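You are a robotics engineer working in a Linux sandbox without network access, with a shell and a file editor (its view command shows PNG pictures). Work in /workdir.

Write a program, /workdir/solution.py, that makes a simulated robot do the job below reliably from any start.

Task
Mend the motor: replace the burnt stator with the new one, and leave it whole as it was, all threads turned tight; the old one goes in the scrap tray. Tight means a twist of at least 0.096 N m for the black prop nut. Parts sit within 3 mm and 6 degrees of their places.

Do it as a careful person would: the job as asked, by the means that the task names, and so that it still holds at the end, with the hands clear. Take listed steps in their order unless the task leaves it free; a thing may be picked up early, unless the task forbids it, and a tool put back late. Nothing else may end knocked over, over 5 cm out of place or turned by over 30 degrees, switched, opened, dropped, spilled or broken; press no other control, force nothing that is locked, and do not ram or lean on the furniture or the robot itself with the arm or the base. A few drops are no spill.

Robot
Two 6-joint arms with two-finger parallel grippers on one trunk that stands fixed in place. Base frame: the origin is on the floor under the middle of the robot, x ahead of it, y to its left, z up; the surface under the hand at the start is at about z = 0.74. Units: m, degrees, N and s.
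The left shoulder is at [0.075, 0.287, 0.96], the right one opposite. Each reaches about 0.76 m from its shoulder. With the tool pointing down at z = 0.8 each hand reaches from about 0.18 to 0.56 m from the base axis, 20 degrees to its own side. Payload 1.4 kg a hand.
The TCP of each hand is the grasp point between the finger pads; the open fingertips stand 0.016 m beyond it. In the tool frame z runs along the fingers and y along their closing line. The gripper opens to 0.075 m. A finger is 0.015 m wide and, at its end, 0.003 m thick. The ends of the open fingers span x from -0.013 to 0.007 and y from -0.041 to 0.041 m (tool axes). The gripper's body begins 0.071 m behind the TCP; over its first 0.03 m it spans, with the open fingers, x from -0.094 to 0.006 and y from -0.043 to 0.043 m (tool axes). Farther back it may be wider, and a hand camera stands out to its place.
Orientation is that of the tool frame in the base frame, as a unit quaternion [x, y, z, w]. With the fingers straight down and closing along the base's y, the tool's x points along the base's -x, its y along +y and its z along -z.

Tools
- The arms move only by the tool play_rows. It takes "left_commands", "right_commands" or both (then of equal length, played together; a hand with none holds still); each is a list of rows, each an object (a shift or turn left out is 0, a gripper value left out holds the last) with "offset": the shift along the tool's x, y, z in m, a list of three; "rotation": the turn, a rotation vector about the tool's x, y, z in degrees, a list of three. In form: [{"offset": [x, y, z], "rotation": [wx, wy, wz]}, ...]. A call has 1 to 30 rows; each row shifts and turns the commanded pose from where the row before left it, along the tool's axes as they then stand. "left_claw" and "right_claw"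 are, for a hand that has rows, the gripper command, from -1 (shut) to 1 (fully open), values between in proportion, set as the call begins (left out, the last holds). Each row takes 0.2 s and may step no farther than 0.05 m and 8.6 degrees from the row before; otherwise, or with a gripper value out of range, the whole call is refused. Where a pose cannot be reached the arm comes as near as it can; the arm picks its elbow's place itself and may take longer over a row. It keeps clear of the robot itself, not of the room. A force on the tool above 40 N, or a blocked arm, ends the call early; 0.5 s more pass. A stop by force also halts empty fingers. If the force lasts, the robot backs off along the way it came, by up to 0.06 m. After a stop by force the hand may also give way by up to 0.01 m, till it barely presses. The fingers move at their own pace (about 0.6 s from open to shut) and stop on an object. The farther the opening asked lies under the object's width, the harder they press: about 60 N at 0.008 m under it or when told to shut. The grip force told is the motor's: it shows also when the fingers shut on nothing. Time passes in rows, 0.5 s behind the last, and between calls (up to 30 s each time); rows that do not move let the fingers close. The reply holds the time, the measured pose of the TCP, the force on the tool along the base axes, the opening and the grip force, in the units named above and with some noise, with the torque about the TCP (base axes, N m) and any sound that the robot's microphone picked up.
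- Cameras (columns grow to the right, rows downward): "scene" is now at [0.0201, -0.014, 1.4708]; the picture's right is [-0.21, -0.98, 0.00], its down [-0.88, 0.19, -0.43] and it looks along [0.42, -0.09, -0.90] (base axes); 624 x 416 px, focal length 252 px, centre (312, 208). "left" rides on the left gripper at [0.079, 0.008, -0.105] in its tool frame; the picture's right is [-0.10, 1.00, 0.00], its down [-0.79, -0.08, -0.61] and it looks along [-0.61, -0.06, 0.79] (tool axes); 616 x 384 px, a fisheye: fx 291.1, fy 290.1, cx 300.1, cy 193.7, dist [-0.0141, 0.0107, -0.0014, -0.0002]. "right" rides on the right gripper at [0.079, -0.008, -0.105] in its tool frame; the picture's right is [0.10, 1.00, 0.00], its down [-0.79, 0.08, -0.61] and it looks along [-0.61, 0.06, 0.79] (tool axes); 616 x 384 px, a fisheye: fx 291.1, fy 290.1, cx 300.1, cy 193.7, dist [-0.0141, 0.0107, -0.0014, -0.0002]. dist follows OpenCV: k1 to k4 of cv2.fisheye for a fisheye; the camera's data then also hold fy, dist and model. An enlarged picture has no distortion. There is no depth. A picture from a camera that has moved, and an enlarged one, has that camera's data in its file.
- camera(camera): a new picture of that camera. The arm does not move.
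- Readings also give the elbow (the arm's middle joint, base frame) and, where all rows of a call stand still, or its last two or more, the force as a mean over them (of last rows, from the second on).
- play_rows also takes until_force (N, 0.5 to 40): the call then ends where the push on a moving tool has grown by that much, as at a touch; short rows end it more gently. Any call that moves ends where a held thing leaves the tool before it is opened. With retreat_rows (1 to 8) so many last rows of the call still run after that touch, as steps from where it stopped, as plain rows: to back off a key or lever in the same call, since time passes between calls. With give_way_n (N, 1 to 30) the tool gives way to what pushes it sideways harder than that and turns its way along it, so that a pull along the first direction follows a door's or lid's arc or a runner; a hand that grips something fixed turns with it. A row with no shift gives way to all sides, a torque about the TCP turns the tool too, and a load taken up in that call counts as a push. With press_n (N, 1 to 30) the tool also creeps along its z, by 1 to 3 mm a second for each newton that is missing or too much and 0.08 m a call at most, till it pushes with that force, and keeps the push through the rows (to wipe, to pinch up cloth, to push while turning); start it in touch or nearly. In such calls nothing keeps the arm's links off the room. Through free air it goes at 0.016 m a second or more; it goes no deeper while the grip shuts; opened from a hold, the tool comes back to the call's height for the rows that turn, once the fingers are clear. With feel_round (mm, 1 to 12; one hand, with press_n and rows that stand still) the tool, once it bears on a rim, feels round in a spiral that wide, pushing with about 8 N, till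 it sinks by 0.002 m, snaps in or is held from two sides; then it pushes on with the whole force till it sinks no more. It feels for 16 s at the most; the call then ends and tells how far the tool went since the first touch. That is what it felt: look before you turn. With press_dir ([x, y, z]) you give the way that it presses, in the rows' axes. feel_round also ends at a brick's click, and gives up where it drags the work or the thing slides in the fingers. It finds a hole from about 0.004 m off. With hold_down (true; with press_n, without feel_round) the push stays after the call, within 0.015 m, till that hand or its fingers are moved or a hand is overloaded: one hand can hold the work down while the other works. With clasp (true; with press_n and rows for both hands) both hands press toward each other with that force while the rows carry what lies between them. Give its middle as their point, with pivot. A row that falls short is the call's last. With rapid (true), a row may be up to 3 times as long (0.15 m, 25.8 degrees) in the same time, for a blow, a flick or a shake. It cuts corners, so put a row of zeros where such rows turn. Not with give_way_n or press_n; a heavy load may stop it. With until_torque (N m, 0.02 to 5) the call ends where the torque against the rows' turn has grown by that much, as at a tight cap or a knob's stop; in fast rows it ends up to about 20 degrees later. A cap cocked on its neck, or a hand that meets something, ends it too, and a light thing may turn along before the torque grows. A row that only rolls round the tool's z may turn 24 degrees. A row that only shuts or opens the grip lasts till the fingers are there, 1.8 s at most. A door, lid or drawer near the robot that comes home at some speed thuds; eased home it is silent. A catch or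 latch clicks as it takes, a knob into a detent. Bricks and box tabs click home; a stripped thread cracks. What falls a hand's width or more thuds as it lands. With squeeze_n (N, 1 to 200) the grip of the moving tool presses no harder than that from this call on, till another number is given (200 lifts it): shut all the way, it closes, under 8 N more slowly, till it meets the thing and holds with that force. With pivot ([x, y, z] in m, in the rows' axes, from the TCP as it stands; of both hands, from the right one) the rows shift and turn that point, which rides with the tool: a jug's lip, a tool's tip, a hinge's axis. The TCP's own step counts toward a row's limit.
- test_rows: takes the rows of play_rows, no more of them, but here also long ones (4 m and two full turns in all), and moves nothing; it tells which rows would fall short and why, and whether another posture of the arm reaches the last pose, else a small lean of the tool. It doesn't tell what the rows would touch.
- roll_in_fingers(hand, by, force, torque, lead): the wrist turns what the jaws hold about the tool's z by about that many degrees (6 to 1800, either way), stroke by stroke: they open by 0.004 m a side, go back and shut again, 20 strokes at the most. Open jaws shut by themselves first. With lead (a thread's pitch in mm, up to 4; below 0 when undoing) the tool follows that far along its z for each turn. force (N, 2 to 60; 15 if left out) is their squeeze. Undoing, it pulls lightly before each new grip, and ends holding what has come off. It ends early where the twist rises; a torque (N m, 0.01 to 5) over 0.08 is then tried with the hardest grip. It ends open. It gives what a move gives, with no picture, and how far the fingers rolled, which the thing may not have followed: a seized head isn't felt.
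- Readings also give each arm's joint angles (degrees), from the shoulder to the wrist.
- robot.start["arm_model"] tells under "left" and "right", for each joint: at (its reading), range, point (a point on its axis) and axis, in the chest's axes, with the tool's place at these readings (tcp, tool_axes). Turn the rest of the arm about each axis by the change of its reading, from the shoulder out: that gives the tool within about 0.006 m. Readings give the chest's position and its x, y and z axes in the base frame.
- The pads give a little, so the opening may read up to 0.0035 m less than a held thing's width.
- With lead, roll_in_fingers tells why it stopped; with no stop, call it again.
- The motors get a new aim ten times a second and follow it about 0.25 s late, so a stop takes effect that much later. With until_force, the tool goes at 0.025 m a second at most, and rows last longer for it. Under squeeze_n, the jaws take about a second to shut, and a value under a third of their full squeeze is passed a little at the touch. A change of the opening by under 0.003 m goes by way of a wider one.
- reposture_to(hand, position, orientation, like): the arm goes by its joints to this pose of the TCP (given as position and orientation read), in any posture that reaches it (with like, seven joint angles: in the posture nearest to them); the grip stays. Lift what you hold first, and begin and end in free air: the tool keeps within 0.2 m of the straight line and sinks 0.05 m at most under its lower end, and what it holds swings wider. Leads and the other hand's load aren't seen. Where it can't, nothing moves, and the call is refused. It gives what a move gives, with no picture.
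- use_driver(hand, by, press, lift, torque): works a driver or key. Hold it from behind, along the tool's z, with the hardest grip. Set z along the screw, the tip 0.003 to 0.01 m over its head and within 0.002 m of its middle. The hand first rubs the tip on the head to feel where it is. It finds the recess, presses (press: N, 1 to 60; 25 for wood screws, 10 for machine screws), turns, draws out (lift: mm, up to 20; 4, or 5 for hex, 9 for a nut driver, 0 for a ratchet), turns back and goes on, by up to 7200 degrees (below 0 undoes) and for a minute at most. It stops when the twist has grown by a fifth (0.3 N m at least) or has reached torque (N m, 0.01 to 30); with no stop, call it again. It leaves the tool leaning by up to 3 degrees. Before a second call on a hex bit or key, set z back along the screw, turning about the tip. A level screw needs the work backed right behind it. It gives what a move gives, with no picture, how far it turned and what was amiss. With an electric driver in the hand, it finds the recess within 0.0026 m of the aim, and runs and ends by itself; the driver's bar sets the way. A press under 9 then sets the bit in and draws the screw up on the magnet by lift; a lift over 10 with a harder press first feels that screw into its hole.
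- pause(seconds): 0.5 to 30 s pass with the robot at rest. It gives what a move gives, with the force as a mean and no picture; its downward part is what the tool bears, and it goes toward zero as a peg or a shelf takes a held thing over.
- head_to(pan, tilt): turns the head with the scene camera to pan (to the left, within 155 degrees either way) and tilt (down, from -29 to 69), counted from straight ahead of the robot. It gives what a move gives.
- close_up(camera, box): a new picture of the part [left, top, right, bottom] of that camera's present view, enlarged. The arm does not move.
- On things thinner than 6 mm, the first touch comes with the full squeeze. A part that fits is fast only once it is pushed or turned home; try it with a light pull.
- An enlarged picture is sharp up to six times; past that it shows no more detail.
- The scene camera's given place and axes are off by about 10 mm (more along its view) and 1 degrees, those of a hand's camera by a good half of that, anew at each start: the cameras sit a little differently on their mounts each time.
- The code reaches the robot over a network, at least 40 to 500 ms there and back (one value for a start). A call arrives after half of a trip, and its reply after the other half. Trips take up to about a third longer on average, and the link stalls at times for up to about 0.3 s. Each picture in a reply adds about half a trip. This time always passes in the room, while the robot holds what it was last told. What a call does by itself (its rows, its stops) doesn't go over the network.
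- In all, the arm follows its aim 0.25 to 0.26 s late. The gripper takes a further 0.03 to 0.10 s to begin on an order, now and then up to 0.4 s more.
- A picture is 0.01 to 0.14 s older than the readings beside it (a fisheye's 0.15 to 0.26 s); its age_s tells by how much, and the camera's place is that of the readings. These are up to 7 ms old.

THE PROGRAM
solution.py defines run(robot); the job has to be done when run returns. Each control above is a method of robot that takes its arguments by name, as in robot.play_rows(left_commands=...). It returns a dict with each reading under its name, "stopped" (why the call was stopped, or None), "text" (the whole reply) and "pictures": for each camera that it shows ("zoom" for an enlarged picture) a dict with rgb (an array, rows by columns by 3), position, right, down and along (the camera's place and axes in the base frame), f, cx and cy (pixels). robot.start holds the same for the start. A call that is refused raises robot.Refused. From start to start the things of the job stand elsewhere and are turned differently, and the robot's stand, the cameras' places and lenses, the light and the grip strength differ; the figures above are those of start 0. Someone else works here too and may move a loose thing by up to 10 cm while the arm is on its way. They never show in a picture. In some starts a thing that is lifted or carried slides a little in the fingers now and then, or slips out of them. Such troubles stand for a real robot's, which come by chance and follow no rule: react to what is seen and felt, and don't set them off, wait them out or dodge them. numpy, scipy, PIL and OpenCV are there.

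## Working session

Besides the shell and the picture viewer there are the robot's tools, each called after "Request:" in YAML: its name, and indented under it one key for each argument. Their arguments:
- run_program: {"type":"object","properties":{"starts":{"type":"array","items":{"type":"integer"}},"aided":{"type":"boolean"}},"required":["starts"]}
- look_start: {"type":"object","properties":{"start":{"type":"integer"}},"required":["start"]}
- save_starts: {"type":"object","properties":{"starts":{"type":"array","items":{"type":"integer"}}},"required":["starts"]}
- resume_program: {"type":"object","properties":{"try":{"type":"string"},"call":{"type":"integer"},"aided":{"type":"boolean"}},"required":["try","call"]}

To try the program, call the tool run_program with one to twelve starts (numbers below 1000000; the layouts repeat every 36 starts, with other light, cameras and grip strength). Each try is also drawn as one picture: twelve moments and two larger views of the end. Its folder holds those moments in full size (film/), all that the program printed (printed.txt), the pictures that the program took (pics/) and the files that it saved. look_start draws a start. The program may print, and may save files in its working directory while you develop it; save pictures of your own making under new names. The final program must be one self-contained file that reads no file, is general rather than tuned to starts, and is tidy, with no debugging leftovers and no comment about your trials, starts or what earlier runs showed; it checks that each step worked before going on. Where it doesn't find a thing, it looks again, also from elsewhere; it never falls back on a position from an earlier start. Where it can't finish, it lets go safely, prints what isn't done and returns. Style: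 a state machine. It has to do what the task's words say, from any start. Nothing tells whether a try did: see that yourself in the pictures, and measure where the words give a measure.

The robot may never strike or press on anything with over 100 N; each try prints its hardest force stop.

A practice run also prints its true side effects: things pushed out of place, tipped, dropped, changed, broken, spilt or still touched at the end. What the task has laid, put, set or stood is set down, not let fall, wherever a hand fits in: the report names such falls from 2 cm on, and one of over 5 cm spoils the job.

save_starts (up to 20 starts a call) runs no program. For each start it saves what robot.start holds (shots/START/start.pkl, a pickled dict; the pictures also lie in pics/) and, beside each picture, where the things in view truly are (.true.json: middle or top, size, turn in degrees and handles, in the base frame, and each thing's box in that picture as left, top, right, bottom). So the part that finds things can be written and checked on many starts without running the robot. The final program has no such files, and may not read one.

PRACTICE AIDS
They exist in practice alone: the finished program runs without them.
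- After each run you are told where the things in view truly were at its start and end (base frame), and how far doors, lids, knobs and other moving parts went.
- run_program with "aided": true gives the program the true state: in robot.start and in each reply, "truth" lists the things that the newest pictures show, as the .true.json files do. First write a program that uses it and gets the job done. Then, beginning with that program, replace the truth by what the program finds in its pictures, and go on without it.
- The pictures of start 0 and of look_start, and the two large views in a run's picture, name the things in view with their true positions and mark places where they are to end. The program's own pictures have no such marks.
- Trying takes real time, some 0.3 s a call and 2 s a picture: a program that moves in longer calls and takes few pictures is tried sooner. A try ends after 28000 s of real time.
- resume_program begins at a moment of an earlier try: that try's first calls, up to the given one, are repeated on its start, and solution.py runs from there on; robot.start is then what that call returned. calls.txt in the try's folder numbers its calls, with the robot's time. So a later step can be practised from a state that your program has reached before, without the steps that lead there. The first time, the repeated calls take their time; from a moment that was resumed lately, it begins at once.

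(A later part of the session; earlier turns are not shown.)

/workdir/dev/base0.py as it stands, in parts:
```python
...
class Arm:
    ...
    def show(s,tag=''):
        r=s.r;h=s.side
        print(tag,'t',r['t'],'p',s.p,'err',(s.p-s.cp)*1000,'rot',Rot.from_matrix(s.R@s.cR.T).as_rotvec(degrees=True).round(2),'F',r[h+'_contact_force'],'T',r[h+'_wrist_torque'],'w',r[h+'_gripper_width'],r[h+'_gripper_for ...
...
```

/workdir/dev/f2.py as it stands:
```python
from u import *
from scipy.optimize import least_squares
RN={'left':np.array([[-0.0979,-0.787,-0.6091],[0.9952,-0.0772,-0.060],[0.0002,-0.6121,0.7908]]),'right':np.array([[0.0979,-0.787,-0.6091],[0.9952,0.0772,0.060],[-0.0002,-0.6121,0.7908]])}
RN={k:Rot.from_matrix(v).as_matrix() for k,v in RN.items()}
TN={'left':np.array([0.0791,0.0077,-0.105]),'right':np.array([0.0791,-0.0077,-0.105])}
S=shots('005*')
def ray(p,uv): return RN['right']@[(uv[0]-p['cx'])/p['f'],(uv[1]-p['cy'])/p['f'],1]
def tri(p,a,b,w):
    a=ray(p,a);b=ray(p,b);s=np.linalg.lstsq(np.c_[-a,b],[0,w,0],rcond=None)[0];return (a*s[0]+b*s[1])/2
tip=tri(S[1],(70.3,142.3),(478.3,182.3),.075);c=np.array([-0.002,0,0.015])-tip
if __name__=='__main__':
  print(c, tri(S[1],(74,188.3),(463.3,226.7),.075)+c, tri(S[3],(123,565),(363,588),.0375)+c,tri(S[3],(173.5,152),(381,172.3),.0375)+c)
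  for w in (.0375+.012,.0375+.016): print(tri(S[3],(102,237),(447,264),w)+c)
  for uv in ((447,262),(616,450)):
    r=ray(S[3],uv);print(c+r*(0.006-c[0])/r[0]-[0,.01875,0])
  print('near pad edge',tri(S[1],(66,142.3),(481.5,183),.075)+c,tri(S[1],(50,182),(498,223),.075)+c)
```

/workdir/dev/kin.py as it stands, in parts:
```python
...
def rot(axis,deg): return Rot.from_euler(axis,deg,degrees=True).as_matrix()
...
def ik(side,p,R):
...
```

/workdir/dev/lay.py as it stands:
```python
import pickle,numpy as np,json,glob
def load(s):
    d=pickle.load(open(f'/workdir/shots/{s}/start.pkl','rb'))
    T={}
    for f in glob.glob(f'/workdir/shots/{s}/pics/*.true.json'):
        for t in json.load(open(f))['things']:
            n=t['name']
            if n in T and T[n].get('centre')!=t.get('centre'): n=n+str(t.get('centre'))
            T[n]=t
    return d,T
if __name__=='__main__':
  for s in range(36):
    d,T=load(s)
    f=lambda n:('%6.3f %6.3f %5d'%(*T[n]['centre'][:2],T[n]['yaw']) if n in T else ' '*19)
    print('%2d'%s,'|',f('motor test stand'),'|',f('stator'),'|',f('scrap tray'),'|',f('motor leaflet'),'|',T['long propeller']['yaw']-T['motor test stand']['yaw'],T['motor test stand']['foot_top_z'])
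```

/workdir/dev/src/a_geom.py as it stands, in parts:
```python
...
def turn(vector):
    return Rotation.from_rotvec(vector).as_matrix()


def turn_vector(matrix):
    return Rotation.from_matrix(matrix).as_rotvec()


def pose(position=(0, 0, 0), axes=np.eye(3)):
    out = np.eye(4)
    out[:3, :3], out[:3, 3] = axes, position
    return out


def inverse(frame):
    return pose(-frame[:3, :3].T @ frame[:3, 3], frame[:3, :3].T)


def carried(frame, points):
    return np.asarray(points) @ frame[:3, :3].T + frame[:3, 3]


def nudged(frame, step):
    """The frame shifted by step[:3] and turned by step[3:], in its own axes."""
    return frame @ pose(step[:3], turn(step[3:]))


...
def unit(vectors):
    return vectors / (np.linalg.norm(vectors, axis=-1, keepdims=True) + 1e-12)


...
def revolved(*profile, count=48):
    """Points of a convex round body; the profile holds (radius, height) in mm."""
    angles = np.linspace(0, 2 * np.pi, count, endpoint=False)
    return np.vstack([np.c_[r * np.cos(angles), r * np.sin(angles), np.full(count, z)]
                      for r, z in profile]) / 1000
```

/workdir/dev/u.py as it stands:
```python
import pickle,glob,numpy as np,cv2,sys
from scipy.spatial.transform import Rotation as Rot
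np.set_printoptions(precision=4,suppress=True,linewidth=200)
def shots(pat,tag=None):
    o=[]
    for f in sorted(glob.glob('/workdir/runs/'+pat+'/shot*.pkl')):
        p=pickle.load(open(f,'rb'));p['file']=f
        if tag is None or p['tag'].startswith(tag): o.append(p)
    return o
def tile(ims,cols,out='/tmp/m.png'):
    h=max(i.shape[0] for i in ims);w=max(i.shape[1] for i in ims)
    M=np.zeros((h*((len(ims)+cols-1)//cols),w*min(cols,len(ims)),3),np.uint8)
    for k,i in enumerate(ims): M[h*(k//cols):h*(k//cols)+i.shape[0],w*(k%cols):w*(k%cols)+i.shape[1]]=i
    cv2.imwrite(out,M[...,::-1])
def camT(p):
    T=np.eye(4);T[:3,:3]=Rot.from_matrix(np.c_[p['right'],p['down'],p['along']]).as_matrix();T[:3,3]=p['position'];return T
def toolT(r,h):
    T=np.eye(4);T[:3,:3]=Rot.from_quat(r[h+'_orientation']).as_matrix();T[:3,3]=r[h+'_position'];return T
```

```bash
cd /workdir/dev; rm -f /tmp/m.png; cat > src/c_vision.py <<'E'


# ---------------------------------------------------------------- pictures

def ramp(values, low, high):
    return np.clip((values - low) / (high - low), 0, 1)


def sample(image, pixels):
    """Values of an image at pixel positions of any shape."""
    flat = np.asarray(pixels, np.float32).reshape(-1, 2)
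    padded = np.resize(flat, (len(flat) // 1024 + 1, 1024, 2))
    values = cv2.remap(image, padded, None, cv2.INTER_LINEAR, borderMode=cv2.BORDER_REPLICATE)
    return values.reshape(-1, *image.shape[2:])[:len(flat)].reshape(*pixels.shape[:-1], *image.shape[2:])


class View:
    """An undistorted picture, with its colours taken relative to the green mat's."""

    def __init__(self, picture, mat_tint=None):
        self.rgb = cv2.GaussianBlur(np.asarray(picture["rgb"], np.float32), (0, 0), 0.7)
        self.size = np.array(self.rgb.shape[1::-1])
        self.f = picture["f"]
        self.centre = np.array([picture["cx"], picture["cy"]]) - 0.5
        axes = np.c_[picture["right"], picture["down"], picture["along"]]
        self.camera = pose(picture["position"], Rotation.from_matrix(axes).as_matrix())
        logs = np.log(self.rgb + 6)
        red, blue = logs[..., 0] - logs[..., 1], logs[..., 2] - logs[..., 1]
        light = logs.mean(axis=2)
        greenish = (red + blue < -0.24) & (red + blue > -0.8) & (red < 0) & (blue < 0.1) & (light > 3.6)
        if mat_tint is None:
            mat_tint = (np.median(red[greenish]), np.median(blue[greenish])) if greenish.any() else (-0.25, -0.15)
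        self.mat_tint = mat_tint
        self.red, self.blue = red - np.float32(mat_tint[0]), blue - np.float32(mat_tint[1])
        self.light = light - np.median(light[greenish] if greenish.any() else light)
        self.maps = {}

    def map(self, name):
        """An image that is high where the picture has the named colour."""
        if name not in self.maps:
            red, blue, light = self.red, self.blue, self.light
            self.maps[name] = {
                "mat": lambda: ramp(np.hypot(red + blue, (red - blue) * 0.8), 0.30, 0.12),
                "blue": lambda: ramp(blue - np.maximum(red, 0), 0.08, 0.38),
                "red": lambda: ramp(red, 0.4, 1.2) * ramp(blue, -0.4, -0.15),
                "orange": lambda: ramp(red, 0.4, 0.8) * ramp(blue, 0.0, -0.3),
                "yellow": lambda: ramp(blue, -0.35, -0.7) * ramp(red, 0.85, 0.7),
                "dark": lambda: -light,
                "bright": lambda: light,
                "any": lambda: np.dstack([light, red, blue]),
            }[name]().astype(np.float32)
        return self.maps[name]

    def pixels(self, points):
        """Where points given in the camera's axes show."""
        return points[..., :2] / np.maximum(points[..., 2:], 1e-3) * self.f + self.centre

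    def rays(self, pixels):
        flat = (np.asarray(pixels, float) - self.centre) / self.f
        return np.concatenate([flat, np.ones_like(flat[..., :1])], axis=-1)

    def shows(self, pixels, margin=2):
        return np.all((pixels >= margin) & (pixels <= self.size - 1 - margin), axis=-1)

    def cover(self, bodies, grow=0):
        """Mask of what convex bodies, given in the camera's axes, cover."""
        mask = np.zeros(self.rgb.shape[:2], np.uint8)
        for body in bodies:
            hull = cv2.convexHull(np.clip(self.pixels(body), -9999, 9999).round().astype(np.int32))
            cv2.fillConvexPoly(mask, hull, 1)
            if grow:
                cv2.polylines(mask, [hull], True, 1, 2 * int(grow))
        return mask


def outline(view, frame, body, spacing=4.0):
    """Points of a convex body that lie on its outline, with their pixels and outward normals."""
    seen = carried(frame, body)
    pixels = view.pixels(seen)
    first = cv2.convexHull(pixels.astype(np.float32), returnPoints=False)[:, 0]
    second = np.roll(first, -1)
    sides = pixels[second] - pixels[first]
    ends = np.r_[0, np.cumsum(np.linalg.norm(sides, axis=1))]
    marks = np.linspace(0, ends[-1], int(np.clip(ends[-1] / spacing, 24, 240)), endpoint=False)
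    side = np.searchsorted(ends, marks, side="right") - 1
    share = (marks - ends[side]) / np.diff(ends)[side]
    a, b = first[side], second[side]
    share = share * seen[a, 2] / (share * seen[a, 2] + (1 - share) * seen[b, 2])
    points = body[a] + share[:, None] * (body[b] - body[a])
    return points, view.pixels(carried(frame, points)), unit(sides[side, ::-1] * [1, -1])


def nearest_edges(view, colour, pixels, normals, reach):
    """How far out along each normal the named colour ends, and how clearly it does."""
    steps = np.arange(-reach - 1, reach + 1.01, 0.5)
    line = pixels[:, None] + steps[None, :, None] * normals[:, None]
    across = (normals[:, ::-1] * [1, -1])[:, None]
    values = sum(sample(view.map(colour), line + k * across) for k in (-1, 0, 1)) / 3
    fall = values[:, :-4] - values[:, 4:]
    if fall.ndim == 3:
        fall = np.linalg.norm(fall, axis=2)
    steps = steps[2:-2]
    peaks = (fall[:, 1:-1] >= fall[:, :-2]) & (fall[:, 1:-1] > fall[:, 2:])
    merit = peaks * np.sqrt(np.maximum(fall[:, 1:-1], 0)) * np.exp(-0.5 * (steps[1:-1] / reach) ** 2)
    best, rows = merit.argmax(axis=1) + 1, np.arange(len(pixels))
    before, at, after = fall[rows, best - 1], fall[rows, best], fall[rows, best + 1]
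    shift = np.clip(0.25 * (after - before) / np.maximum(2 * at - before - after, 1e-6), -0.25, 0.25)
    return steps[best] + shift, at * (merit.max(axis=1) > 0)


def fit(view, frame, contours, slack, reaches):
    """Move a frame, given in the camera's axes, till its contours lie on the picture's edges.

    contours(frame) yields (colour, points, pixels, normals); slack is how far the frame may be
    off in each of its six freedoms. Returns the frame and the share of each contour that was met.
    """
    total, prior = np.zeros(6), np.diag(np.asarray(slack, float) ** -2)
    shares = []
    for reach in reaches:
        found = []
        for colour, points, pixels, normals in contours(frame):
            keep = view.shows(pixels)
            points, pixels, normals = points[keep], pixels[keep], normals[keep]
            gaps, strength = (nearest_edges(view, colour, pixels, normals, reach) if keep.any()
                              else np.zeros((2, 0)))
            found.append((points, pixels + gaps[:, None] * normals, normals, ramp(strength, 0.08, 0.25)))
        points, edges, normals, trust = (np.concatenate(column) for column in zip(*found))
        for scale in np.maximum(np.array([1.0, 0.5, 0.3, 0.2]) * reach, 0.6):
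            seen = carried(frame, points)
            gaps = ((edges - view.pixels(seen)) * normals).sum(axis=1)
            slope = np.c_[normals, -(normals * seen[:, :2]).sum(axis=1) / seen[:, 2]]
            slope = slope * view.f / seen[:, 2:] @ frame[:3, :3]
            rows = np.c_[slope, np.cross(points, slope)]
            weighted = rows.T * (trust / (1 + (gaps / scale) ** 2) ** 2) / 4
            step = np.linalg.solve(weighted @ rows + prior, weighted @ gaps - prior @ total)
            frame, total = nudged(frame, step), total + step
        met = (np.abs(gaps) < 1.5) & (trust > 0.3)
        cuts = np.cumsum([len(entry[0]) for entry in found])[:-1]
        shares = [part.sum() / max(len(part), 12) for part in np.split(met, cuts)]
        view.last = (view.pixels(carried(frame, points)), edges, met, cuts, gaps)  #DEV
    return frame, shares


def best_shift(view, contours, reach):
    """The shift in pixels, within reach, that best puts each contour's colour inside it."""
    step = max(1, int(reach / 20))
    grid = np.arange(-reach, reach + 1, step, dtype=float)
    shifts = np.stack(np.meshgrid(grid, grid), axis=-1).reshape(-1, 1, 2)
    merit = np.zeros(len(shifts))
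    for colour, _, pixels, normals in contours:
        if len(pixels) and colour != "any":
            image = cv2.GaussianBlur(view.map(colour), (0, 0), step)
            contrast = (sample(image, shifts + pixels - 2 * step * normals)
                        - sample(image, shifts + pixels + 2 * step * normals))
            merit += np.clip(contrast, -0.7, 0.7).sum(axis=1)
    return shifts[merit.argmax(), 0]


def swung(view, frame, point, shift):
    """The frame turned about the camera so that its point moves by shift in the picture."""
    seen = carried(frame, point)
    return pose(axes=turn(np.cross(unit(seen), unit(view.rays(view.pixels(seen) + shift))))) @ frame
E
cat >> u.py <<'E'
def draw(view,rgb=None):
    im=(view.rgb.astype('u1') if rgb is None else rgb).copy()
    if hasattr(view,'last'):
        uv,e,met=view.last[:3]
        for q,m in zip(uv,met): cv2.circle(im,tuple(np.round(q*16).astype(int)),12,(0,255,0) if m else (255,0,255),-1,cv2.LINE_AA,4)
    return im
E
cat > s2.py <<'E'
from u import *
from lay import load
from kin import ik
for f in ('a_geom','c_vision'): exec(open(f'src/{f}.py').read())
FINGER=np.array([(-38.8,0,-32),(-16.9,0,1.9),(-4.5,0,15.5),(5.6,0,15.4),(6.7,2.5,16),(6.7,7.5,-12.2),(7,18.9,-40)])/1000
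def fing(view,w):
    def c(frame):
        for sg in (1,-1):
            W=(FINGER+[0,w/2,0])*[1,sg,1]
            s=np.linspace(.1,.9,12)[:,None,None]
            X=(W[:-1]+s*(W[1:]-W[:-1]));D=(X*0+(W[1:]-W[:-1])*sg).reshape(-1,3);X=X.reshape(-1,3)
            uv=view.pixels(carried(frame,X));d=unit(view.pixels(carried(frame,X+D*.01))-uv)
            yield 'dark',X,uv,d[:,::-1]*[1,-1]
    return c
def box(r=1.5,h=14,g=0):
    ball=revolved((r+g,0),((r+g)*.92,(r+g)*.38),((r+g)*.71,(r+g)*.71),((r+g)*.38,(r+g)*.92),(0,r+g),((r+g)*.71,-(r+g)*.71),(0,-r-g),count=8)
    return np.vstack([ball+np.array([x*(65-r),y*(50-r),z])/1000 for x in(-1,1) for y in(-1,1) for z in (r,h-r)])
BASE=box()
SP=revolved((9,108),(9,117),(6.9,123),(1.6,128));NUT=revolved((12,98),(12,107));BELL=revolved((21,54),(21,66))
PROP=np.array([(x,y,z) for x,y in((-115,3),(-80,13),(-40,14),(40,14),(80,13),(115,3)) for y in(y,-y) for z in(78,84)])/1000
from f2 import RN,TN
ims=[];D=[]
for d in sorted(glob.glob('/workdir/runs/00[56]*')):
    s=int(d.split('start')[1]);S=shots(d.split('/')[-1]);tops=[p for p in S if p['tag']=='top'];h=tops[0]['cam']
    T=load(s)[1]['motor test stand'];ST=pose(T['centre'][:2]+[.74],rot('z',T['yaw']))
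    N=pose(TN[h],RN[h])
    p=[p for p in S if p['cam']==h and p['tag'] in('fing','fz1')][0];v=View(p);c=fing(v,.0751)
    best=None
    for dz in (-.012,-.004,.004,.012):
        F=pose([0,0,dz])@inverse(N);sh=best_shift(v,c(F),40);F=pose(np.r_[sh/v.f*.13,0])@F
        F,q=fit(v,F,c,[.01]*3+[.007]*3,(10,5,3,2))
        if best is None or sum(q)>best[0]: best=sum(q),F
    M=best[1]
    print(s,h,round(best[0],2),(inverse(M)[:3,3]-TN[h])@RN[h]*1000,np.degrees(turn_vector(inverse(M)[:3,:3]@RN[h].T)))
    for p in tops:
        v=View(p);F=inverse(v.camera@inverse(N)@inverse(M))@ST
        fm=[carried(M,(FINGER+[0,.0375,0])*[1,sg,1]) for sg in(1,-1)]
        def c(F,n=4):
            hid=list(fm)
            for col,b in (('red',SP),('dark',NUT),(None,PROP),('any',BELL),('blue',BASE)):
                if col and (n==4 or col in('red','blue')[n:]):
                    X,uv,nn=outline(v,F,b);k=sample(v.cover(hid,3),uv)==0
                    yield col,X[k],uv[k],nn[k]
                hid.append(carried(F,b))
        F=swung(v,F,np.zeros(3),best_shift(v,c(F,1),80))
        F,q=fit(v,F,lambda F:c(F,1),[.02]*3+[.05]*3,(16,8,4,2));F1=F
        F,q=fit(v,F,lambda F:c(F,0),[.02]*3+[.05]*3,(8,4,2));F2=F
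        F,q=fit(v,F,c,[.02]*3+[.05]*3,(3,2))
        TR=v.camera@inverse(N);TT=ST@inverse(F)@M
        qq=ik(h,TR[:3,3],TR[:3,:3])[0]
        tp=lambda F:(ST@inverse(F)@M)[:3,3]*1000
        print('  ',qq.round(0),((TT-TR)[:3,3]*1000).round(1),np.degrees(turn_vector(TT[:3,:3]@TR[:3,:3].T)).round(1),np.round(q,2),(tp(F1)-tp(F)).round(1),(tp(F2)-tp(F)).round(1),[round(float(np.median(g)),1) for g in np.split(v.last[4],v.last[3])])
        D.append((s,h,qq,TR,TT))
    ims.append(draw(v)[50:450,100:500])
pickle.dump(D,open('err.pkl','wb'))
tile(ims[:8],4)
E
time python3 s2.py
```

```text
13 right 1.92 [0.3563 1.9452 8.3934] [ 0.2884  0.0471 -0.4609]
   [15. 28. 77. 75. 90. 16.] [-4.   1.5 -1.5] [-1.3 -2.8 -2.2] [0.15 0.71 0.96 1.  ] [-1.5  0.2 -0.1] [-1.1  1.4 -0.2] [-1.4, -0.1, 0.2, -0.1]
   [15. 29. 86. 65. 90. 15.] [ 2.9  0.8 -2.5] [-1.3 -0.1 -2.2] [0.96 0.17 1.   0.78] [-2.7 -2.   0.3] [-0.1 -0.   0.1] [0.0, -1.8, 0.9, -0.1]
   [ 20.  29.  87.  65.  90. -24.] [ 0.3  0.4 -1.5] [-1.7 -0.8 -2.6] [1.   0.29 0.96 1.  ] [-1.5 -1.1 -0.3] [ 0. -0.  0.] [0.2, -1.7, 0.1, -0.0]
   [ 23.  24.  95.  62.  90. -66.] [-1.8 -0.7 -0.3] [-1.9 -1.3 -2.6] [0.98 0.4  0.83 1.  ] [ 0.5 -2.2 -0.1] [ 0.2  0.  -0. ] [0.3, -1.6, -0.2, 0.0]
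   [ 24.  19. 101.  60.  90. -96.] [-3.1 -1.8  0.2] [-1.8 -1.7 -2.5] [0.94 0.25 0.93 1.  ] [ 1.1 -1.3 -0.3] [0.1 0.1 0. ] [-0.1, -1.7, 0.0, 0.0]
   [ 20.  28.  88.  64.  90. -26.] [ 0.2  2.1 -0.8] [-1.5 -1.  -2. ] [1.   0.26 1.   0.99] [-1.8 -1.  -0.2] [-0.1  0.  -0. ] [0.3, -1.7, 0.1, -0.0]
   [15. 29. 86. 64. 90. 15.] [ 3.2  1.1 -3.4] [-1.2 -0.  -2. ] [0.98 0.17 0.88 0.99] [-2.6 -1.8  0.4] [-0.1  0.   0. ] [0.0, -1.8, 0.9, -0.0]
   [11. 25. 92. 63. 90. 55.] [ 2.2 -1.5 -2.2] [-1.1 -0.8 -2. ] [0.9  0.45 1.   1.  ] [-3.1  0.6 -0.3] [-0.1  0.1  0. ] [-0.1, -1.5, 0.3, -0.1]
   [ 10.  18. 102.  60.  90.  99.] [ 1.5 -3.6 -2.8] [-0.9 -1.2 -1.9] [0.96 0.28 0.7  0.99] [-0.3  2.5  0.1] [0. 0. 0.] [-0.0, -1.8, 0.1, 0.0]
   [15. 29. 87. 64. 90. 15.] [ 4.  -0.8 -2.8] [-1.2 -0.2 -2.6] [0.98 0.12 0.88 0.98] [-2.9 -1.   0.5] [-0.1 -0.   0. ] [0.1, -1.8, 0.8, -0.0]
0 right 1.95 [-0.5179 -2.264  11.8174] [-0.0757 -0.1305  0.0938]
   [ 32.  12. 109.  60.  90. 111.] [-1.  -1.2 -0.9] [1.4 0.8 0. ] [0.92 0.32 0.74 1.  ] [-1.   1.5 -0.3] [-0.  0. -0.] [-0.2, -1.8, -0.1, 0.0]
   [35. 23. 94. 63. 90. 35.] [ 1.7 -0.5 -2.1] [ 1.5  1.  -0.2] [0.92 0.15 1.   0.98] [-1.8  1.3 -0. ] [-0.1  0.1  0.1] [0.2, -1.8, 0.5, -0.1]
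   [ 44.  23.  94.  63.  90. -36.] [-1.7  0.8 -3.9] [ 0.9  1.  -0.3] [0.96 0.37 0.97 1.  ] [-0.9 -2.3 -0.2] [ 0.1  0.1 -0.1] [0.3, -1.7, -0.2, 0.1]
   [  46.   12.  109.   60.   90. -113.] [-5.4  1.4 -4.8] [0.8 0.5 0. ] [1.   0.47 0.79 0.99] [4.  1.4 0.5] [-0.1  0.  -0.1] [-0.3, -1.2, 0.6, 0.0]
   [ 44.  23.  94.  63.  90. -37.] [-2.6  2.5 -3.8] [1.1 0.9 0.2] [0.96 0.35 0.97 1.  ] [-0.4 -2.1 -0.2] [ 0.1  0.1 -0.1] [0.1, -1.7, -0.3, 0.0]
   [35. 24. 93. 63. 90. 35.] [ 0.1  0.4 -2.3] [1.5 1.2 0.2] [0.9  0.24 1.   0.99] [-1.6  0.7 -0.3] [-0.2  0.1  0.2] [0.2, -1.8, 0.6, -0.2]
10 right 1.61 [-4.2699 -4.3266 -5.9173] [-0.2344  0.0817  0.1204]
   [ 15.  15. 104.  60.  90. 109.] [ 3.6 -6.4 -0.5] [ 2.8 -0.6 -4.2] [1.   0.47 0.79 0.75] [-2.   4.7  0.8] [-0.1 -0.  -0. ] [-0.3, -1.6, 1.1, -0.0]
   [17. 26. 89. 64. 90. 38.] [ 3.8 -1.4 -0.3] [ 1.8 -0.2 -4.4] [0.87 0.51 0.97 1.  ] [-2.3  0.6 -0.2] [0.2 0.1 0. ] [-0.0, -1.4, 0.3, 0.1]
   [ 26.  27.  88.  65.  90. -34.] [-1.2  1.4 -3.3] [-0.1 -0.  -4.3] [1.   0.43 0.72 0.89] [ 1.3 -2.7  0.7] [ 0.1 -0.1  0.1] [-0.1, -1.5, 1.2, -0.0]
   [  28.   15.  105.   60.   90. -111.] [-4.5 -1.8 -1.9] [ 0.7 -0.7 -4.2] [0.98 0.39 0.96 1.  ] [ 0.  -2.1 -0.3] [-0.  -0.1 -0.1] [-0.5, -1.5, 0.7, -0.1]
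   [ 26.  27.  88.  65.  90. -35.] [-1.4  3.2 -2.9] [ 0.  -0.2 -3.8] [1.   0.45 0.69 0.85] [ 1.4 -2.8  0.7] [ 0.  -0.1  0. ] [-0.1, -1.6, 1.1, -0.0]
   [17. 27. 89. 65. 90. 37.] [ 2.9  0.3 -1.2] [ 1.6  0.2 -3.9] [0.96 0.38 0.97 1.  ] [-3.   0.3 -0.3] [0.  0.1 0. ] [0.1, -1.7, 0.3, 0.1]
12 left 1.57 [ 4.8966  4.7386 10.3057] [ 0.3274 -0.1294 -0.3768]
   [  41.   38.   72.   70.   90. -114.] [-5.5  3.9 -2.9] [-0.1 -0.1  3.6] [0.94 0.24 0.92 1.  ] [ 2.1  0.7 -0.3] [ 0.  0. -0.] [-0.0, -1.7, -0.6, 0.0]
   [ 41.  42.  65.  73.  90. -94.] [-6.   2.6 -2.8] [ 0.1 -0.1  3.6] [0.76 0.27 0.74 1.  ] [ 2.3  1.9 -0.1] [-0.2  0.2 -0.1] [0.2, -1.8, -0.1, 0.0]
   [ 41.  47.  55.  77.  90. -69.] [-6.   0.  -3.5] [-0.1  0.1  3.4] [0.84 0.27 0.97 1.  ] [ 0.4  1.6 -0.2] [-0.1  0.   0. ] [-0.1, -1.6, -0.0, 0.0]
   [ 40.  53.  45.  82.  90. -46.] [-6.6 -2.4 -3.5] [-0.1 -0.1  3.4] [0.92 0.31 0.83 1.  ] [-0.4  2.3 -0.1] [0.  0.1 0. ] [-0.3, -1.7, 0.2, 0.0]
   [ 41.  48.  55.  78.  90. -68.] [-5.4  1.5 -4.4] [0.2 0.3 3.7] [0.82 0.24 0.88 1.  ] [ 0.2  1.6 -0.2] [-0.1 -0.   0. ] [-0.1, -1.6, -0.2, 0.0]
   [ 41.  43.  64.  74.  90. -93.] [-5.7  3.  -4.2] [0.2 0.2 3.7] [0.85 0.31 0.74 1.  ] [ 2.   1.4 -0.1] [-0.3  0.  -0. ] [0.1, -1.5, 0.0, 0.0]
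15 right 1.75 [ 2.2614 -4.524  -9.5447] [-0.1555  0.0553 -0.0538]
   [  6.  15. 104.  61.  90. 110.] [1.4 4.4 2.1] [ 0.4 -2.1 -1.1] [0.22 0.48 0.67 1.  ] [ 0.8 -0.6  0.1] [ 0.3 -0.3  0. ] [-1.5, -0.9, -0.6, 0.1]
   [ 9. 27. 88. 66. 90. 33.] [ 4.7 -1.7 -2.3] [ 2.4 -0.5 -1.5] [0.86 0.28 0.69 0.99] [-3.4  3.8  0.3] [-0.   0.8 -0. ] [-0.5, -1.5, 0.3, -0.0]
   [ 17.  26.  89.  66.  90. -38.] [-0.6  2.8 -2.7] [ 1.2 -1.4 -1.5] [1.   0.32 0.91 1.  ] [-0.6 -2.   0. ] [ 0. -0. -0.] [0.2, -1.7, 0.1, 0.0]
   [  19.   15.  104.   61.   90. -117.] [-2.7  2.3  1.8] [ 1.9 -2.2 -1.2] [1.   0.64 0.64 0.84] [ 4.   2.8 -2.6] [ 0.   0.1 -0. ] [-0.0, -1.0, -0.5, -0.0]
   [ 17.  26.  89.  65.  90. -39.] [-0.8  4.2 -1.9] [ 1.5 -1.5 -1.1] [1.   0.32 0.91 1.  ] [-0.5 -1.6  0. ] [ 0.  0. -0.] [0.2, -1.7, -0.0, 0.0]
   [ 9. 27. 88. 66. 90. 32.] [ 4.5 -0.  -2.9] [ 2.4 -0.  -1.1] [0.7  0.19 0.55 0.98] [-4.   2.7  0.6] [-0.1  0.3  0.1] [-0.3, -1.6, 0.7, -0.0]
17 right 1.87 [-2.3725  2.4293 -3.6532] [0.0271 0.0579 0.1838]
   [ 16.  53.  44.  82.  90. -89.] [ 1.6  1.9 -2.6] [2.6 1.  1.6] [0.89 0.67 0.74 0.84] [-1.3  0.4 -2.7] [-0.3  0.1 -0.2] [0.0, -1.2, 0.9, -0.0]
   [ 16.  53.  46.  82.  90. -94.] [ 0.6  1.9 -4.3] [2.5 1.2 1.5] [0.85 0.56 0.9  0.85] [-1.5  0.7 -2.2] [-0.3  0.1 -0.2] [-0.1, -1.0, 0.8, -0.0]
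   [  16.   50.   52.   80.   90. -104.] [-1.   2.5 -5.4] [2.5 0.7 1.5] [0.98 0.35 0.97 1.  ] [-0.6 -1.8 -0.2] [ 0.1  0.  -0. ] [-0.2, -1.6, 0.9, -0.1]
   [  15.   47.   56.   78.   90. -114.] [-1.6  3.3 -5.8] [2.6 0.6 1.5] [0.98 0.28 0.93 1.  ] [ 0.9 -1.1 -0.2] [ 0.  -0.1 -0. ] [-0.5, -1.7, 0.3, 0.0]
   [  15.   49.   51.   79.   90. -105.] [-0.2  1.4 -4.2] [2.4 0.5 1.6] [0.98 0.34 0.96 1.  ] [-0.7 -2.1 -0.2] [ 0.  -0.1 -0.1] [-0.0, -1.7, 0.5, -0.0]
   [ 16.  52.  47.  81.  90. -95.] [ 1.3 -0.6 -2.7] [2.6 1.  1.5] [0.85 0.66 0.93 0.84] [-1.8  0.5 -2.3] [-0.3  0.1 -0.2] [0.0, -1.1, 0.9, -0.0]
22 right 1.78 [ 3.448   0.7104 -5.7777] [ 0.2237 -0.0513  0.0092]
   [ 33.  54.  43.  83.  90. -77.] [-1.6 -4.6 -1.7] [-1.   0.2 -2.9] [0.91 0.26 0.96 1.  ] [ 1.9 -0.8 -0.1] [ 0.1 -0.   0. ] [-0.0, -1.7, 0.7, -0.0]
   [ 33.  51.  49.  80.  90. -87.] [-2.  -5.9 -2.4] [-1.2  0.4 -2.9] [0.98 0.36 0.93 1.  ] [ 2.9 -0.  -0.3] [ 0.  0. -0.] [-0.0, -1.7, 1.2, -0.1]
   [ 33.  48.  54.  79.  90. -97.] [-2.3 -6.8 -0.6] [-0.7  0.2 -2.9] [0.91 0.64 0.46 0.84] [ 2.3  2.7 -1.8] [ 0.   0.1 -0.1] [0.1, -1.2, 1.4, -0.0]
   [  32.   45.   60.   76.   90. -112.] [-5.  -4.2 -4.1] [-1.3 -0.4 -2.6] [0.96 0.54 0.87 0.94] [4.6 0.7 0.9] [0.1 0.2 0. ] [-0.4, -1.4, 0.5, -0.0]
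   [ 33.  48.  54.  78.  90. -98.] [-1.4 -7.   0.3] [-0.5  0.1 -2.8] [0.95 0.64 0.46 0.84] [ 2.1  2.7 -2.1] [ 0.1  0.2 -0.1] [0.1, -1.2, 1.3, -0.0]
   [ 33.  50.  50.  80.  90. -88.] [-2.1 -5.8 -0.7] [-0.8  0.2 -2.8] [0.93 0.4  0.96 1.  ] [ 3.4  0.3 -0.7] [ 0.1  0.1 -0.1] [0.0, -1.5, 1.1, -0.1]
25 left 1.93 [ 5.346  -1.2898 -2.6893] [ 0.4971 -0.0721 -0.3804]
   [  40.   30.   84.   65.   90. -115.] [-3.2  1.4 -2.9] [ 1.9 -1.3 -0.5] [0.89 0.39 0.72 0.97] [4.1 1.8 0.7] [-0.1 -0.2 -0. ] [-0.2, -1.5, 0.1, 0.0]
   [ 38.  44.  61.  74.  90. -37.] [-0.6 -0.7 -0.9] [ 2.2  0.3 -0.9] [0.78 0.51 0.97 1.  ] [-0.6  2.6 -0. ] [ 0.3 -0.6 -0.1] [-0.1, -1.1, -0.3, 0.1]
   [31. 45. 60. 76. 90. 35.] [-0.5  1.6 -0. ] [ 1.   1.2 -0.9] [0.85 0.57 0.76 0.82] [-1.   0.2 -3.3] [ 0.5 -0.4 -0.9] [-0.0, -1.4, 0.8, -0.0]
   [ 29.  31.  83.  67.  90. 113.] [-0.4  5.1 -3.2] [ 0.8  0.7 -0.8] [1.   0.21 0.89 1.  ] [-0.6 -1.7 -0.2] [ 0. -0. -0.] [-0.1, -1.7, 0.1, 0.0]
   [31. 44. 61. 75. 90. 36.] [ 3.5  2.3 -2.4] [ 1.3  1.6 -0.3] [0.83 0.45 0.87 0.76] [-3.7 -3.4  1.2] [-0.3  0.   0.4] [-0.2, -1.3, 0.6, -0.1]
   [ 38.  45.  60.  76.  90. -36.] [ 0.4  1.2 -1.6] [ 2.5  0.5 -0.3] [0.84 0.46 0.97 1.  ] [-0.9  3.  -0.3] [ 0.2 -0.3 -0.1] [-0.0, -1.4, -0.1, 0.1]
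33 right 1.89 [ 3.0701  2.2172 10.6937] [ 0.0101 -0.0117 -0.0129]
   [ 20.  32.  80.  67.  90. 110.] [ 2.1 -6.7 -2.8] [-0.7  0.5 -0.6] [0.9  0.33 0.77 1.  ] [-1.   1.8 -0.1] [-0. -0.  0.] [-0.0, -1.7, -0.0, 0.0]
   [22. 46. 57. 77. 90. 38.] [ 3.6 -4.5 -2.3] [-0.5  1.  -0.7] [0.9  0.17 1.   1.  ] [-1.3  1.6 -0.8] [ 0.1 -0.  -0.3] [0.1, -1.7, 0.6, -0.1]
   [ 29.  47.  57.  77.  90. -35.] [ 1.5 -4.  -3.1] [-1.1  1.2 -0.8] [1.   0.4  0.78 1.  ] [-1.3 -1.6 -0.2] [ 0.1  0.  -0.1] [0.2, -1.7, -0.3, 0.0]
   [  31.   32.   81.   67.   90. -113.] [-2.  -2.7 -4.5] [-1.8  0.4 -0.4] [0.94 0.36 0.69 0.87] [ 2.2 -0.3  0.2] [ 1.  -1.   2.2] [-0.6, -1.6, 0.3, 0.0]
   [ 29.  46.  57.  77.  90. -36.] [ 1.1 -1.2 -2.2] [-1.   1.  -0.3] [1.   0.39 0.8  1.  ] [-1.2 -1.6 -0.2] [ 0.  0. -0.] [0.1, -1.7, -0.3, 0.0]
   [22. 46. 57. 77. 90. 37.] [ 3.2 -2.9 -3.8] [-0.5  1.4 -0.3] [0.94 0.15 1.   0.88] [-2.6  0.7  0.3] [-0.2  0.   0.2] [0.1, -1.8, 0.6, -0.1]
34 right 1.92 [ 6.7157 -0.6802 -2.7634] [-0.4535  0.1907  0.2969]
   [  9.  26.  89.  65.  90. 114.] [-0.2 -6.7 -5.9] [-1.6  3.7 -1.8] [1.   0.28 0.96 1.  ] [-0.8  1.6 -0. ] [ 0.1  0.  -0. ] [0.2, -1.7, 0.1, 0.0]
   [11. 39. 69. 72. 90. 36.] [ 2.4 -5.9 -2. ] [-2.1  4.4 -2. ] [1.   0.43 0.89 1.  ] [-3.5  0.2 -0.1] [-0.  0. -0.] [0.1, -1.5, 0.2, -0.0]
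   [ 19.  39.  70.  72.  90. -37.] [ 0.2 -6.4 -1.6] [-3.3  4.2 -2.2] [1.   0.31 0.96 0.99] [-1.8 -1.5 -0.2] [ 0. -0. -0.] [0.1, -1.7, 0.3, 0.0]
   [  21.   26.   90.   65.   90. -115.] [-2.6 -8.7 -4.7] [-3.5  3.3 -2. ] [0.89 0.32 0.92 1.  ] [-0.6 -0.9 -0.1] [ 0.  -0.1 -0. ] [-0.2, -1.5, 0.0, 0.0]
   [ 19.  38.  70.  71.  90. -38.] [ 0.5 -4.3 -0.9] [-3.2  3.9 -1.7] [1.   0.3  0.92 1.  ] [-1.8 -1.7 -0.2] [ 0. -0. -0.] [0.0, -1.7, 0.1, 0.0]
   [11. 39. 69. 72. 90. 35.] [ 1.5 -4.1 -3. ] [-2.1  4.6 -1.5] [0.93 0.35 0.89 1.  ] [-4.   0.1 -0.3] [-0. -0. -0.] [0.2, -1.5, 0.3, -0.1]
6 right 1.66 [-8.6432  4.2568  9.3705] [-0.0409  0.0071  0.1268]
   [  7.  31.  81.  67.  90. 111.] [1.2 4.2 5.4] [ 0.9 -5.6 -3.1] [0.16 0.22 0.8  1.  ] [ 4.6 -0.2 -0.4] [0.1 1.7 0.5] [-0.8, -1.7, -0.3, 0.0]
   [ 9. 45. 59. 76. 90. 38.] [ 0.8  1.5 -0.4] [ 1.3 -4.7 -3.6] [0.86 0.1  0.97 1.  ] [-1.7  0.4 -0.2] [-0.  -0.1  0. ] [-0.1, -1.8, 0.1, -0.0]
   [ 16.  46.  58.  77.  90. -35.] [-3.7  6.5 -2.9] [ 0.7 -5.3 -3.6] [1.   0.24 0.97 1.  ] [-0.6 -1.1 -0.1] [-0. -0. -0.] [0.1, -1.8, 0.2, 0.0]
   [  18.   32.   81.   68.   90. -113.] [-5.7  5.8  2.9] [ 1.9 -6.4 -3.3] [0.94 0.45 0.81 1.  ] [ 1.  -1.  -0.1] [-0.  -0.1 -0. ] [-0.5, -0.9, 0.3, 0.0]
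   [ 16.  45.  58.  76.  90. -36.] [-4.1  8.4 -1.6] [ 0.8 -5.5 -3. ] [0.98 0.21 0.97 1.  ] [-0.4 -1.  -0.1] [-0. -0.  0.] [0.0, -1.8, 0.2, -0.0]
   [ 9. 45. 59. 76. 90. 37.] [-0.4  3.  -1.2] [ 1.2 -4.6 -3.1] [0.84 0.3  0.97 1.  ] [-1.4  0.1 -0.2] [0.1 0.1 0. ] [-0.1, -1.6, 0.0, 0.0]
real	0m8.075s
user	0m7.656s
sys	0m0.481s
```

View /tmp/m.png

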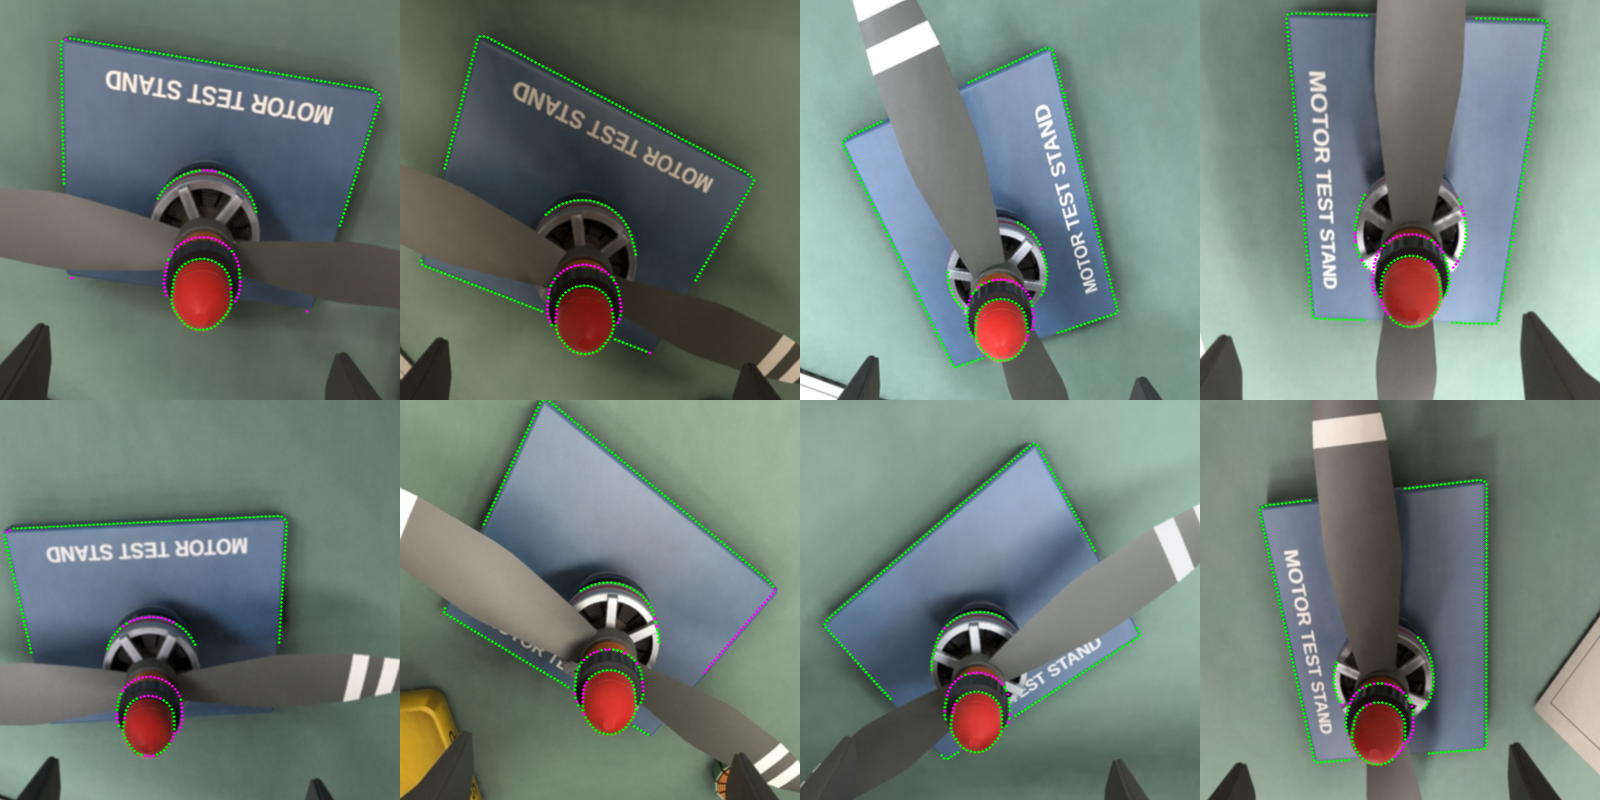

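```bash
cd /workdir/dev; rm -f /tmp/m.png; cat > t.py <<'E'
from u import *
a=shots('006_start17','top')[-1]['rgb'];b=shots('006_start15','top')[-1]['rgb'];c=shots('006_start10','top')[-1]['rgb']
z=lambda im,x,y:cv2.resize(im[y:y+70,x:x+70],None,fx=5,fy=5,interpolation=cv2.INTER_NEAREST)
tile([z(a,420,210),z(a,210,35),z(b,90,160),z(b,340,150),z(c,310,80)],5)
E
python3 t.py
```

```text
(no output)
```

View /tmp/m.png

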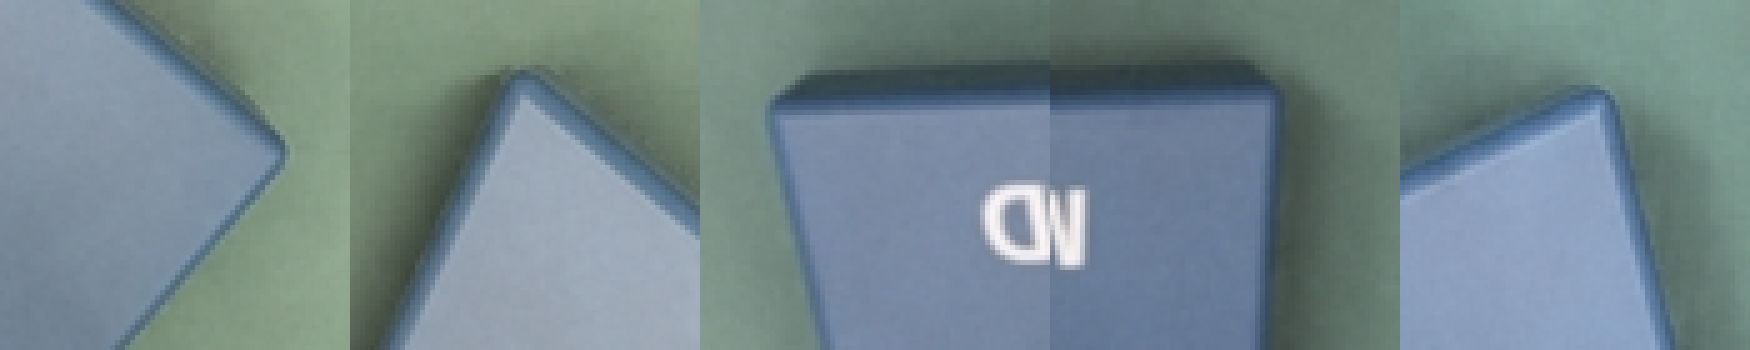

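```bash
cd /workdir/dev; rm -f /tmp/m.png; python3 - <<'E'
s=open('src/c_vision.py').read()
a=s.index("        logs = np.log(self.rgb + 6)");b=s.index("    def pixels(self")
s=s[:a]+'''        r, g, b = np.moveaxis(self.rgb[::4, ::4] + 4, 2, 0)
        mat = (r * b < 0.79 * g * g) & (r * b > 0.45 * g * g) & (r < g) & (b < 1.1 * g) & (g > 45) & (g < 250)
        self.sees_mat = mat.mean() > 0.03
        self.colours = self.rgb / np.median(self.rgb[::4, ::4][mat if self.sees_mat else g > 0] + 1, axis=0)
        self.maps = {}

    def map(self, name):
        """An image that is high where the picture has the named colour."""
        if name not in self.maps:
            r, g, b = np.moveaxis(self.colours, 2, 0)
            light = (r + g + b) / 3
            self.maps[name] = {
                "mat": lambda: ramp(np.hypot(r + b - 2 * g, 0.8 * (r - b)) / (light + 0.05), 0.30, 0.12),
                "blue": lambda: 2 * np.maximum(b - np.maximum(g, 0.9 * r), 0),
                "red": lambda: np.maximum(r - 1.4 * g - 2 * np.maximum(g - b, 0), 0),
                "orange": lambda: np.maximum(np.minimum(r - 1.5 * g, 2.5 * (g - b)), 0),
                "yellow": lambda: np.maximum(g - 1.3 * b - np.maximum(r - 1.9 * g, 0), 0),
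                "dark": lambda: -np.minimum(light, 1.2),
                "bright": lambda: light,
                "any": lambda: self.colours * 0.6,
            }[name]().astype(np.float32)
        return self.maps[name]

'''+s[b:]
s=s.replace("def __init__(self, picture, mat_tint=None)","def __init__(self, picture)").replace("ramp(strength, 0.08, 0.25)","ramp(strength, 0.04, 0.15)")
open('src/c_vision.py','w').write(s)
s=open('s2.py').read()
a=s.index("ims=[];D=[]")
open('s3.py','w').write(s[:a]+'''
def box(r=2,h=14,g=0):
    ball=revolved((r+g,0),((r+g)*.92,(r+g)*.38),((r+g)*.71,(r+g)*.71),((r+g)*.38,(r+g)*.92),(0,r+g),count=8)
    return np.vstack([ball+np.array([x*(65-r),y*(50-r),h-r])/1000 for x in(-1,1) for y in(-1,1)])
D=pickle.load(open('err.pkl','rb'));tops=shots('00[56]*','top')
N=lambda h:pose(TN[h],RN[h])
V=[View(p) for p in tops]
for hh,g,nr in ((14,0,12),(12,0,11.6),(16,0,11.6),(14,.3,11.6),(14,-.3,11.6)):
  BASE=box(2,hh,g);NUT=revolved((nr,98),(nr,107));E=[]
  for v,(s,h,qq,TR,TT) in zip(V,D):
    T=load(s)[1]['motor test stand'];ST=pose(T['centre'][:2]+[.74],rot('z',T['yaw']))
    F=inverse(TT@N(h))@ST
    def c(F,use):
        hid=[]
        for col,b in (('red',SP),('dark',NUT),(None,PROP),('any',BELL),('blue',BASE)):
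            if col in use:
                X,uv,nn=outline(v,F,b);k=sample(v.cover(hid,3),uv)==0
                yield col,X[k],uv[k],nn[k]
            hid.append(carried(F,b))
    F=swung(v,F,np.zeros(3),best_shift(v,c(F,['blue']),40))
    F,q=fit(v,F,lambda F:c(F,['blue']),[.02]*3+[.05]*3,(16,8,4,2));F1=F
    F,q=fit(v,F,lambda F:c(F,['blue','red']),[.02]*3+[.05]*3,(12,6,3,2));F2=F
    rb=np.median(abs(np.split(v.last[4],v.last[3])[1]))
    F,q=fit(v,F,lambda F:c(F,['blue','red','dark','any']),[1e-6]*6,(3,))
    tp=lambda F:carried(F,[0,0,.116])*1000
    E.append(np.r_[tp(F1)-tp(F2),rb,[np.median(g) for g in np.split(v.last[4],v.last[3])],q])
  print(hh,g,np.median(E,0).round(2),np.std(E,0).round(2))
''')
E
python3 s3.py
```

```text
14 0 [ 0.06  0.49  0.18  0.12 -0.46 -1.36  0.41  0.01  0.98  0.46  0.87  1.  ] [0.74 1.34 1.35 0.04 0.91 0.41 0.61 0.03 0.41 0.22 0.33 0.16]
12 0 [ 0.07  1.12  0.45  0.12 -0.84 -0.32  0.45  0.    0.67  0.71  0.76  1.  ] [0.8  1.12 1.99 0.06 0.8  0.65 0.71 0.03 0.36 0.32 0.31 0.16]
16 0 [ 0.05 -0.04 -0.06  0.1  -0.2  -0.09  0.31  0.    1.    0.76  0.88  1.  ] [0.63 0.69 0.58 0.03 1.   0.7  0.51 0.02 0.43 0.33 0.33 0.16]
14 0.3 [ 0.01  0.4   0.11  0.12 -0.22 -0.06  0.73 -0.    1.    0.76  0.86  1.  ] [0.87 0.76 0.69 0.05 0.98 0.65 0.73 0.03 0.42 0.32 0.33 0.16]
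14 -0.3 [ 0.11  0.59  0.24  0.11 -0.73 -0.39  0.06  0.01  0.74  0.74  0.82  1.  ] [0.83 0.93 1.37 0.05 0.81 0.64 0.54 0.03 0.36 0.32 0.33 0.16]
```

```bash
cd /workdir/dev; rm -f /tmp/m.png; sed -i 's/^for hh,g,nr in .*/for hh,g,nr in ((16,0,11.6),):/' s3.py; cat >> s3.py <<'E'
E=np.array(E);bad=np.where((E[:,8]<.6)|(E[:,11]<.8))[0];print(bad,[D[i][0] for i in bad]);print(E[bad[::3]].round(1))
tile([draw(V[i])[80:420,130:470] for i in bad[::3][:5]],5)
E
python3 s3.py
```

```text
16 0 [ 0.05 -0.04 -0.06  0.1  -0.2  -0.09  0.31  0.    1.    0.76  0.88  1.  ] [0.63 0.69 0.58 0.03 1.   0.7  0.51 0.02 0.43 0.33 0.33 0.16]
[ 4 10 12 14 22 23 24 26 27 30 32 52 54 56 65 68 69] [13, 0, 0, 0, 12, 12, 12, 12, 12, 15, 15, 33, 33, 33, 6, 6, 6]
[[-1.4  1.5  1.   0.1 -2.5 -2.3 -0.3 -0.   0.   0.   0.1  0.6]
 [ 0.2 -0.3 -0.3  0.2 -2.5 -2.  -0.9 -0.   0.   0.   0.2  0.6]
 [ 0.2 -0.3 -0.3  0.1 -2.5 -1.3 -1.2  0.   0.   0.   0.3  0.6]
 [-0.7 -2.8 -2.3  0.1 -2.3 -1.4 -1.9 -0.   0.   0.2  0.2  0.6]
 [ 0.1 -0.3 -0.3  0.2 -2.5 -0.9  0.1 -0.1  0.   0.   0.1  0.6]
 [ 0.1 -0.1 -0.1  0.1 -2.5 -1.1 -0.6  0.   0.   0.   0.1  0.6]]
```

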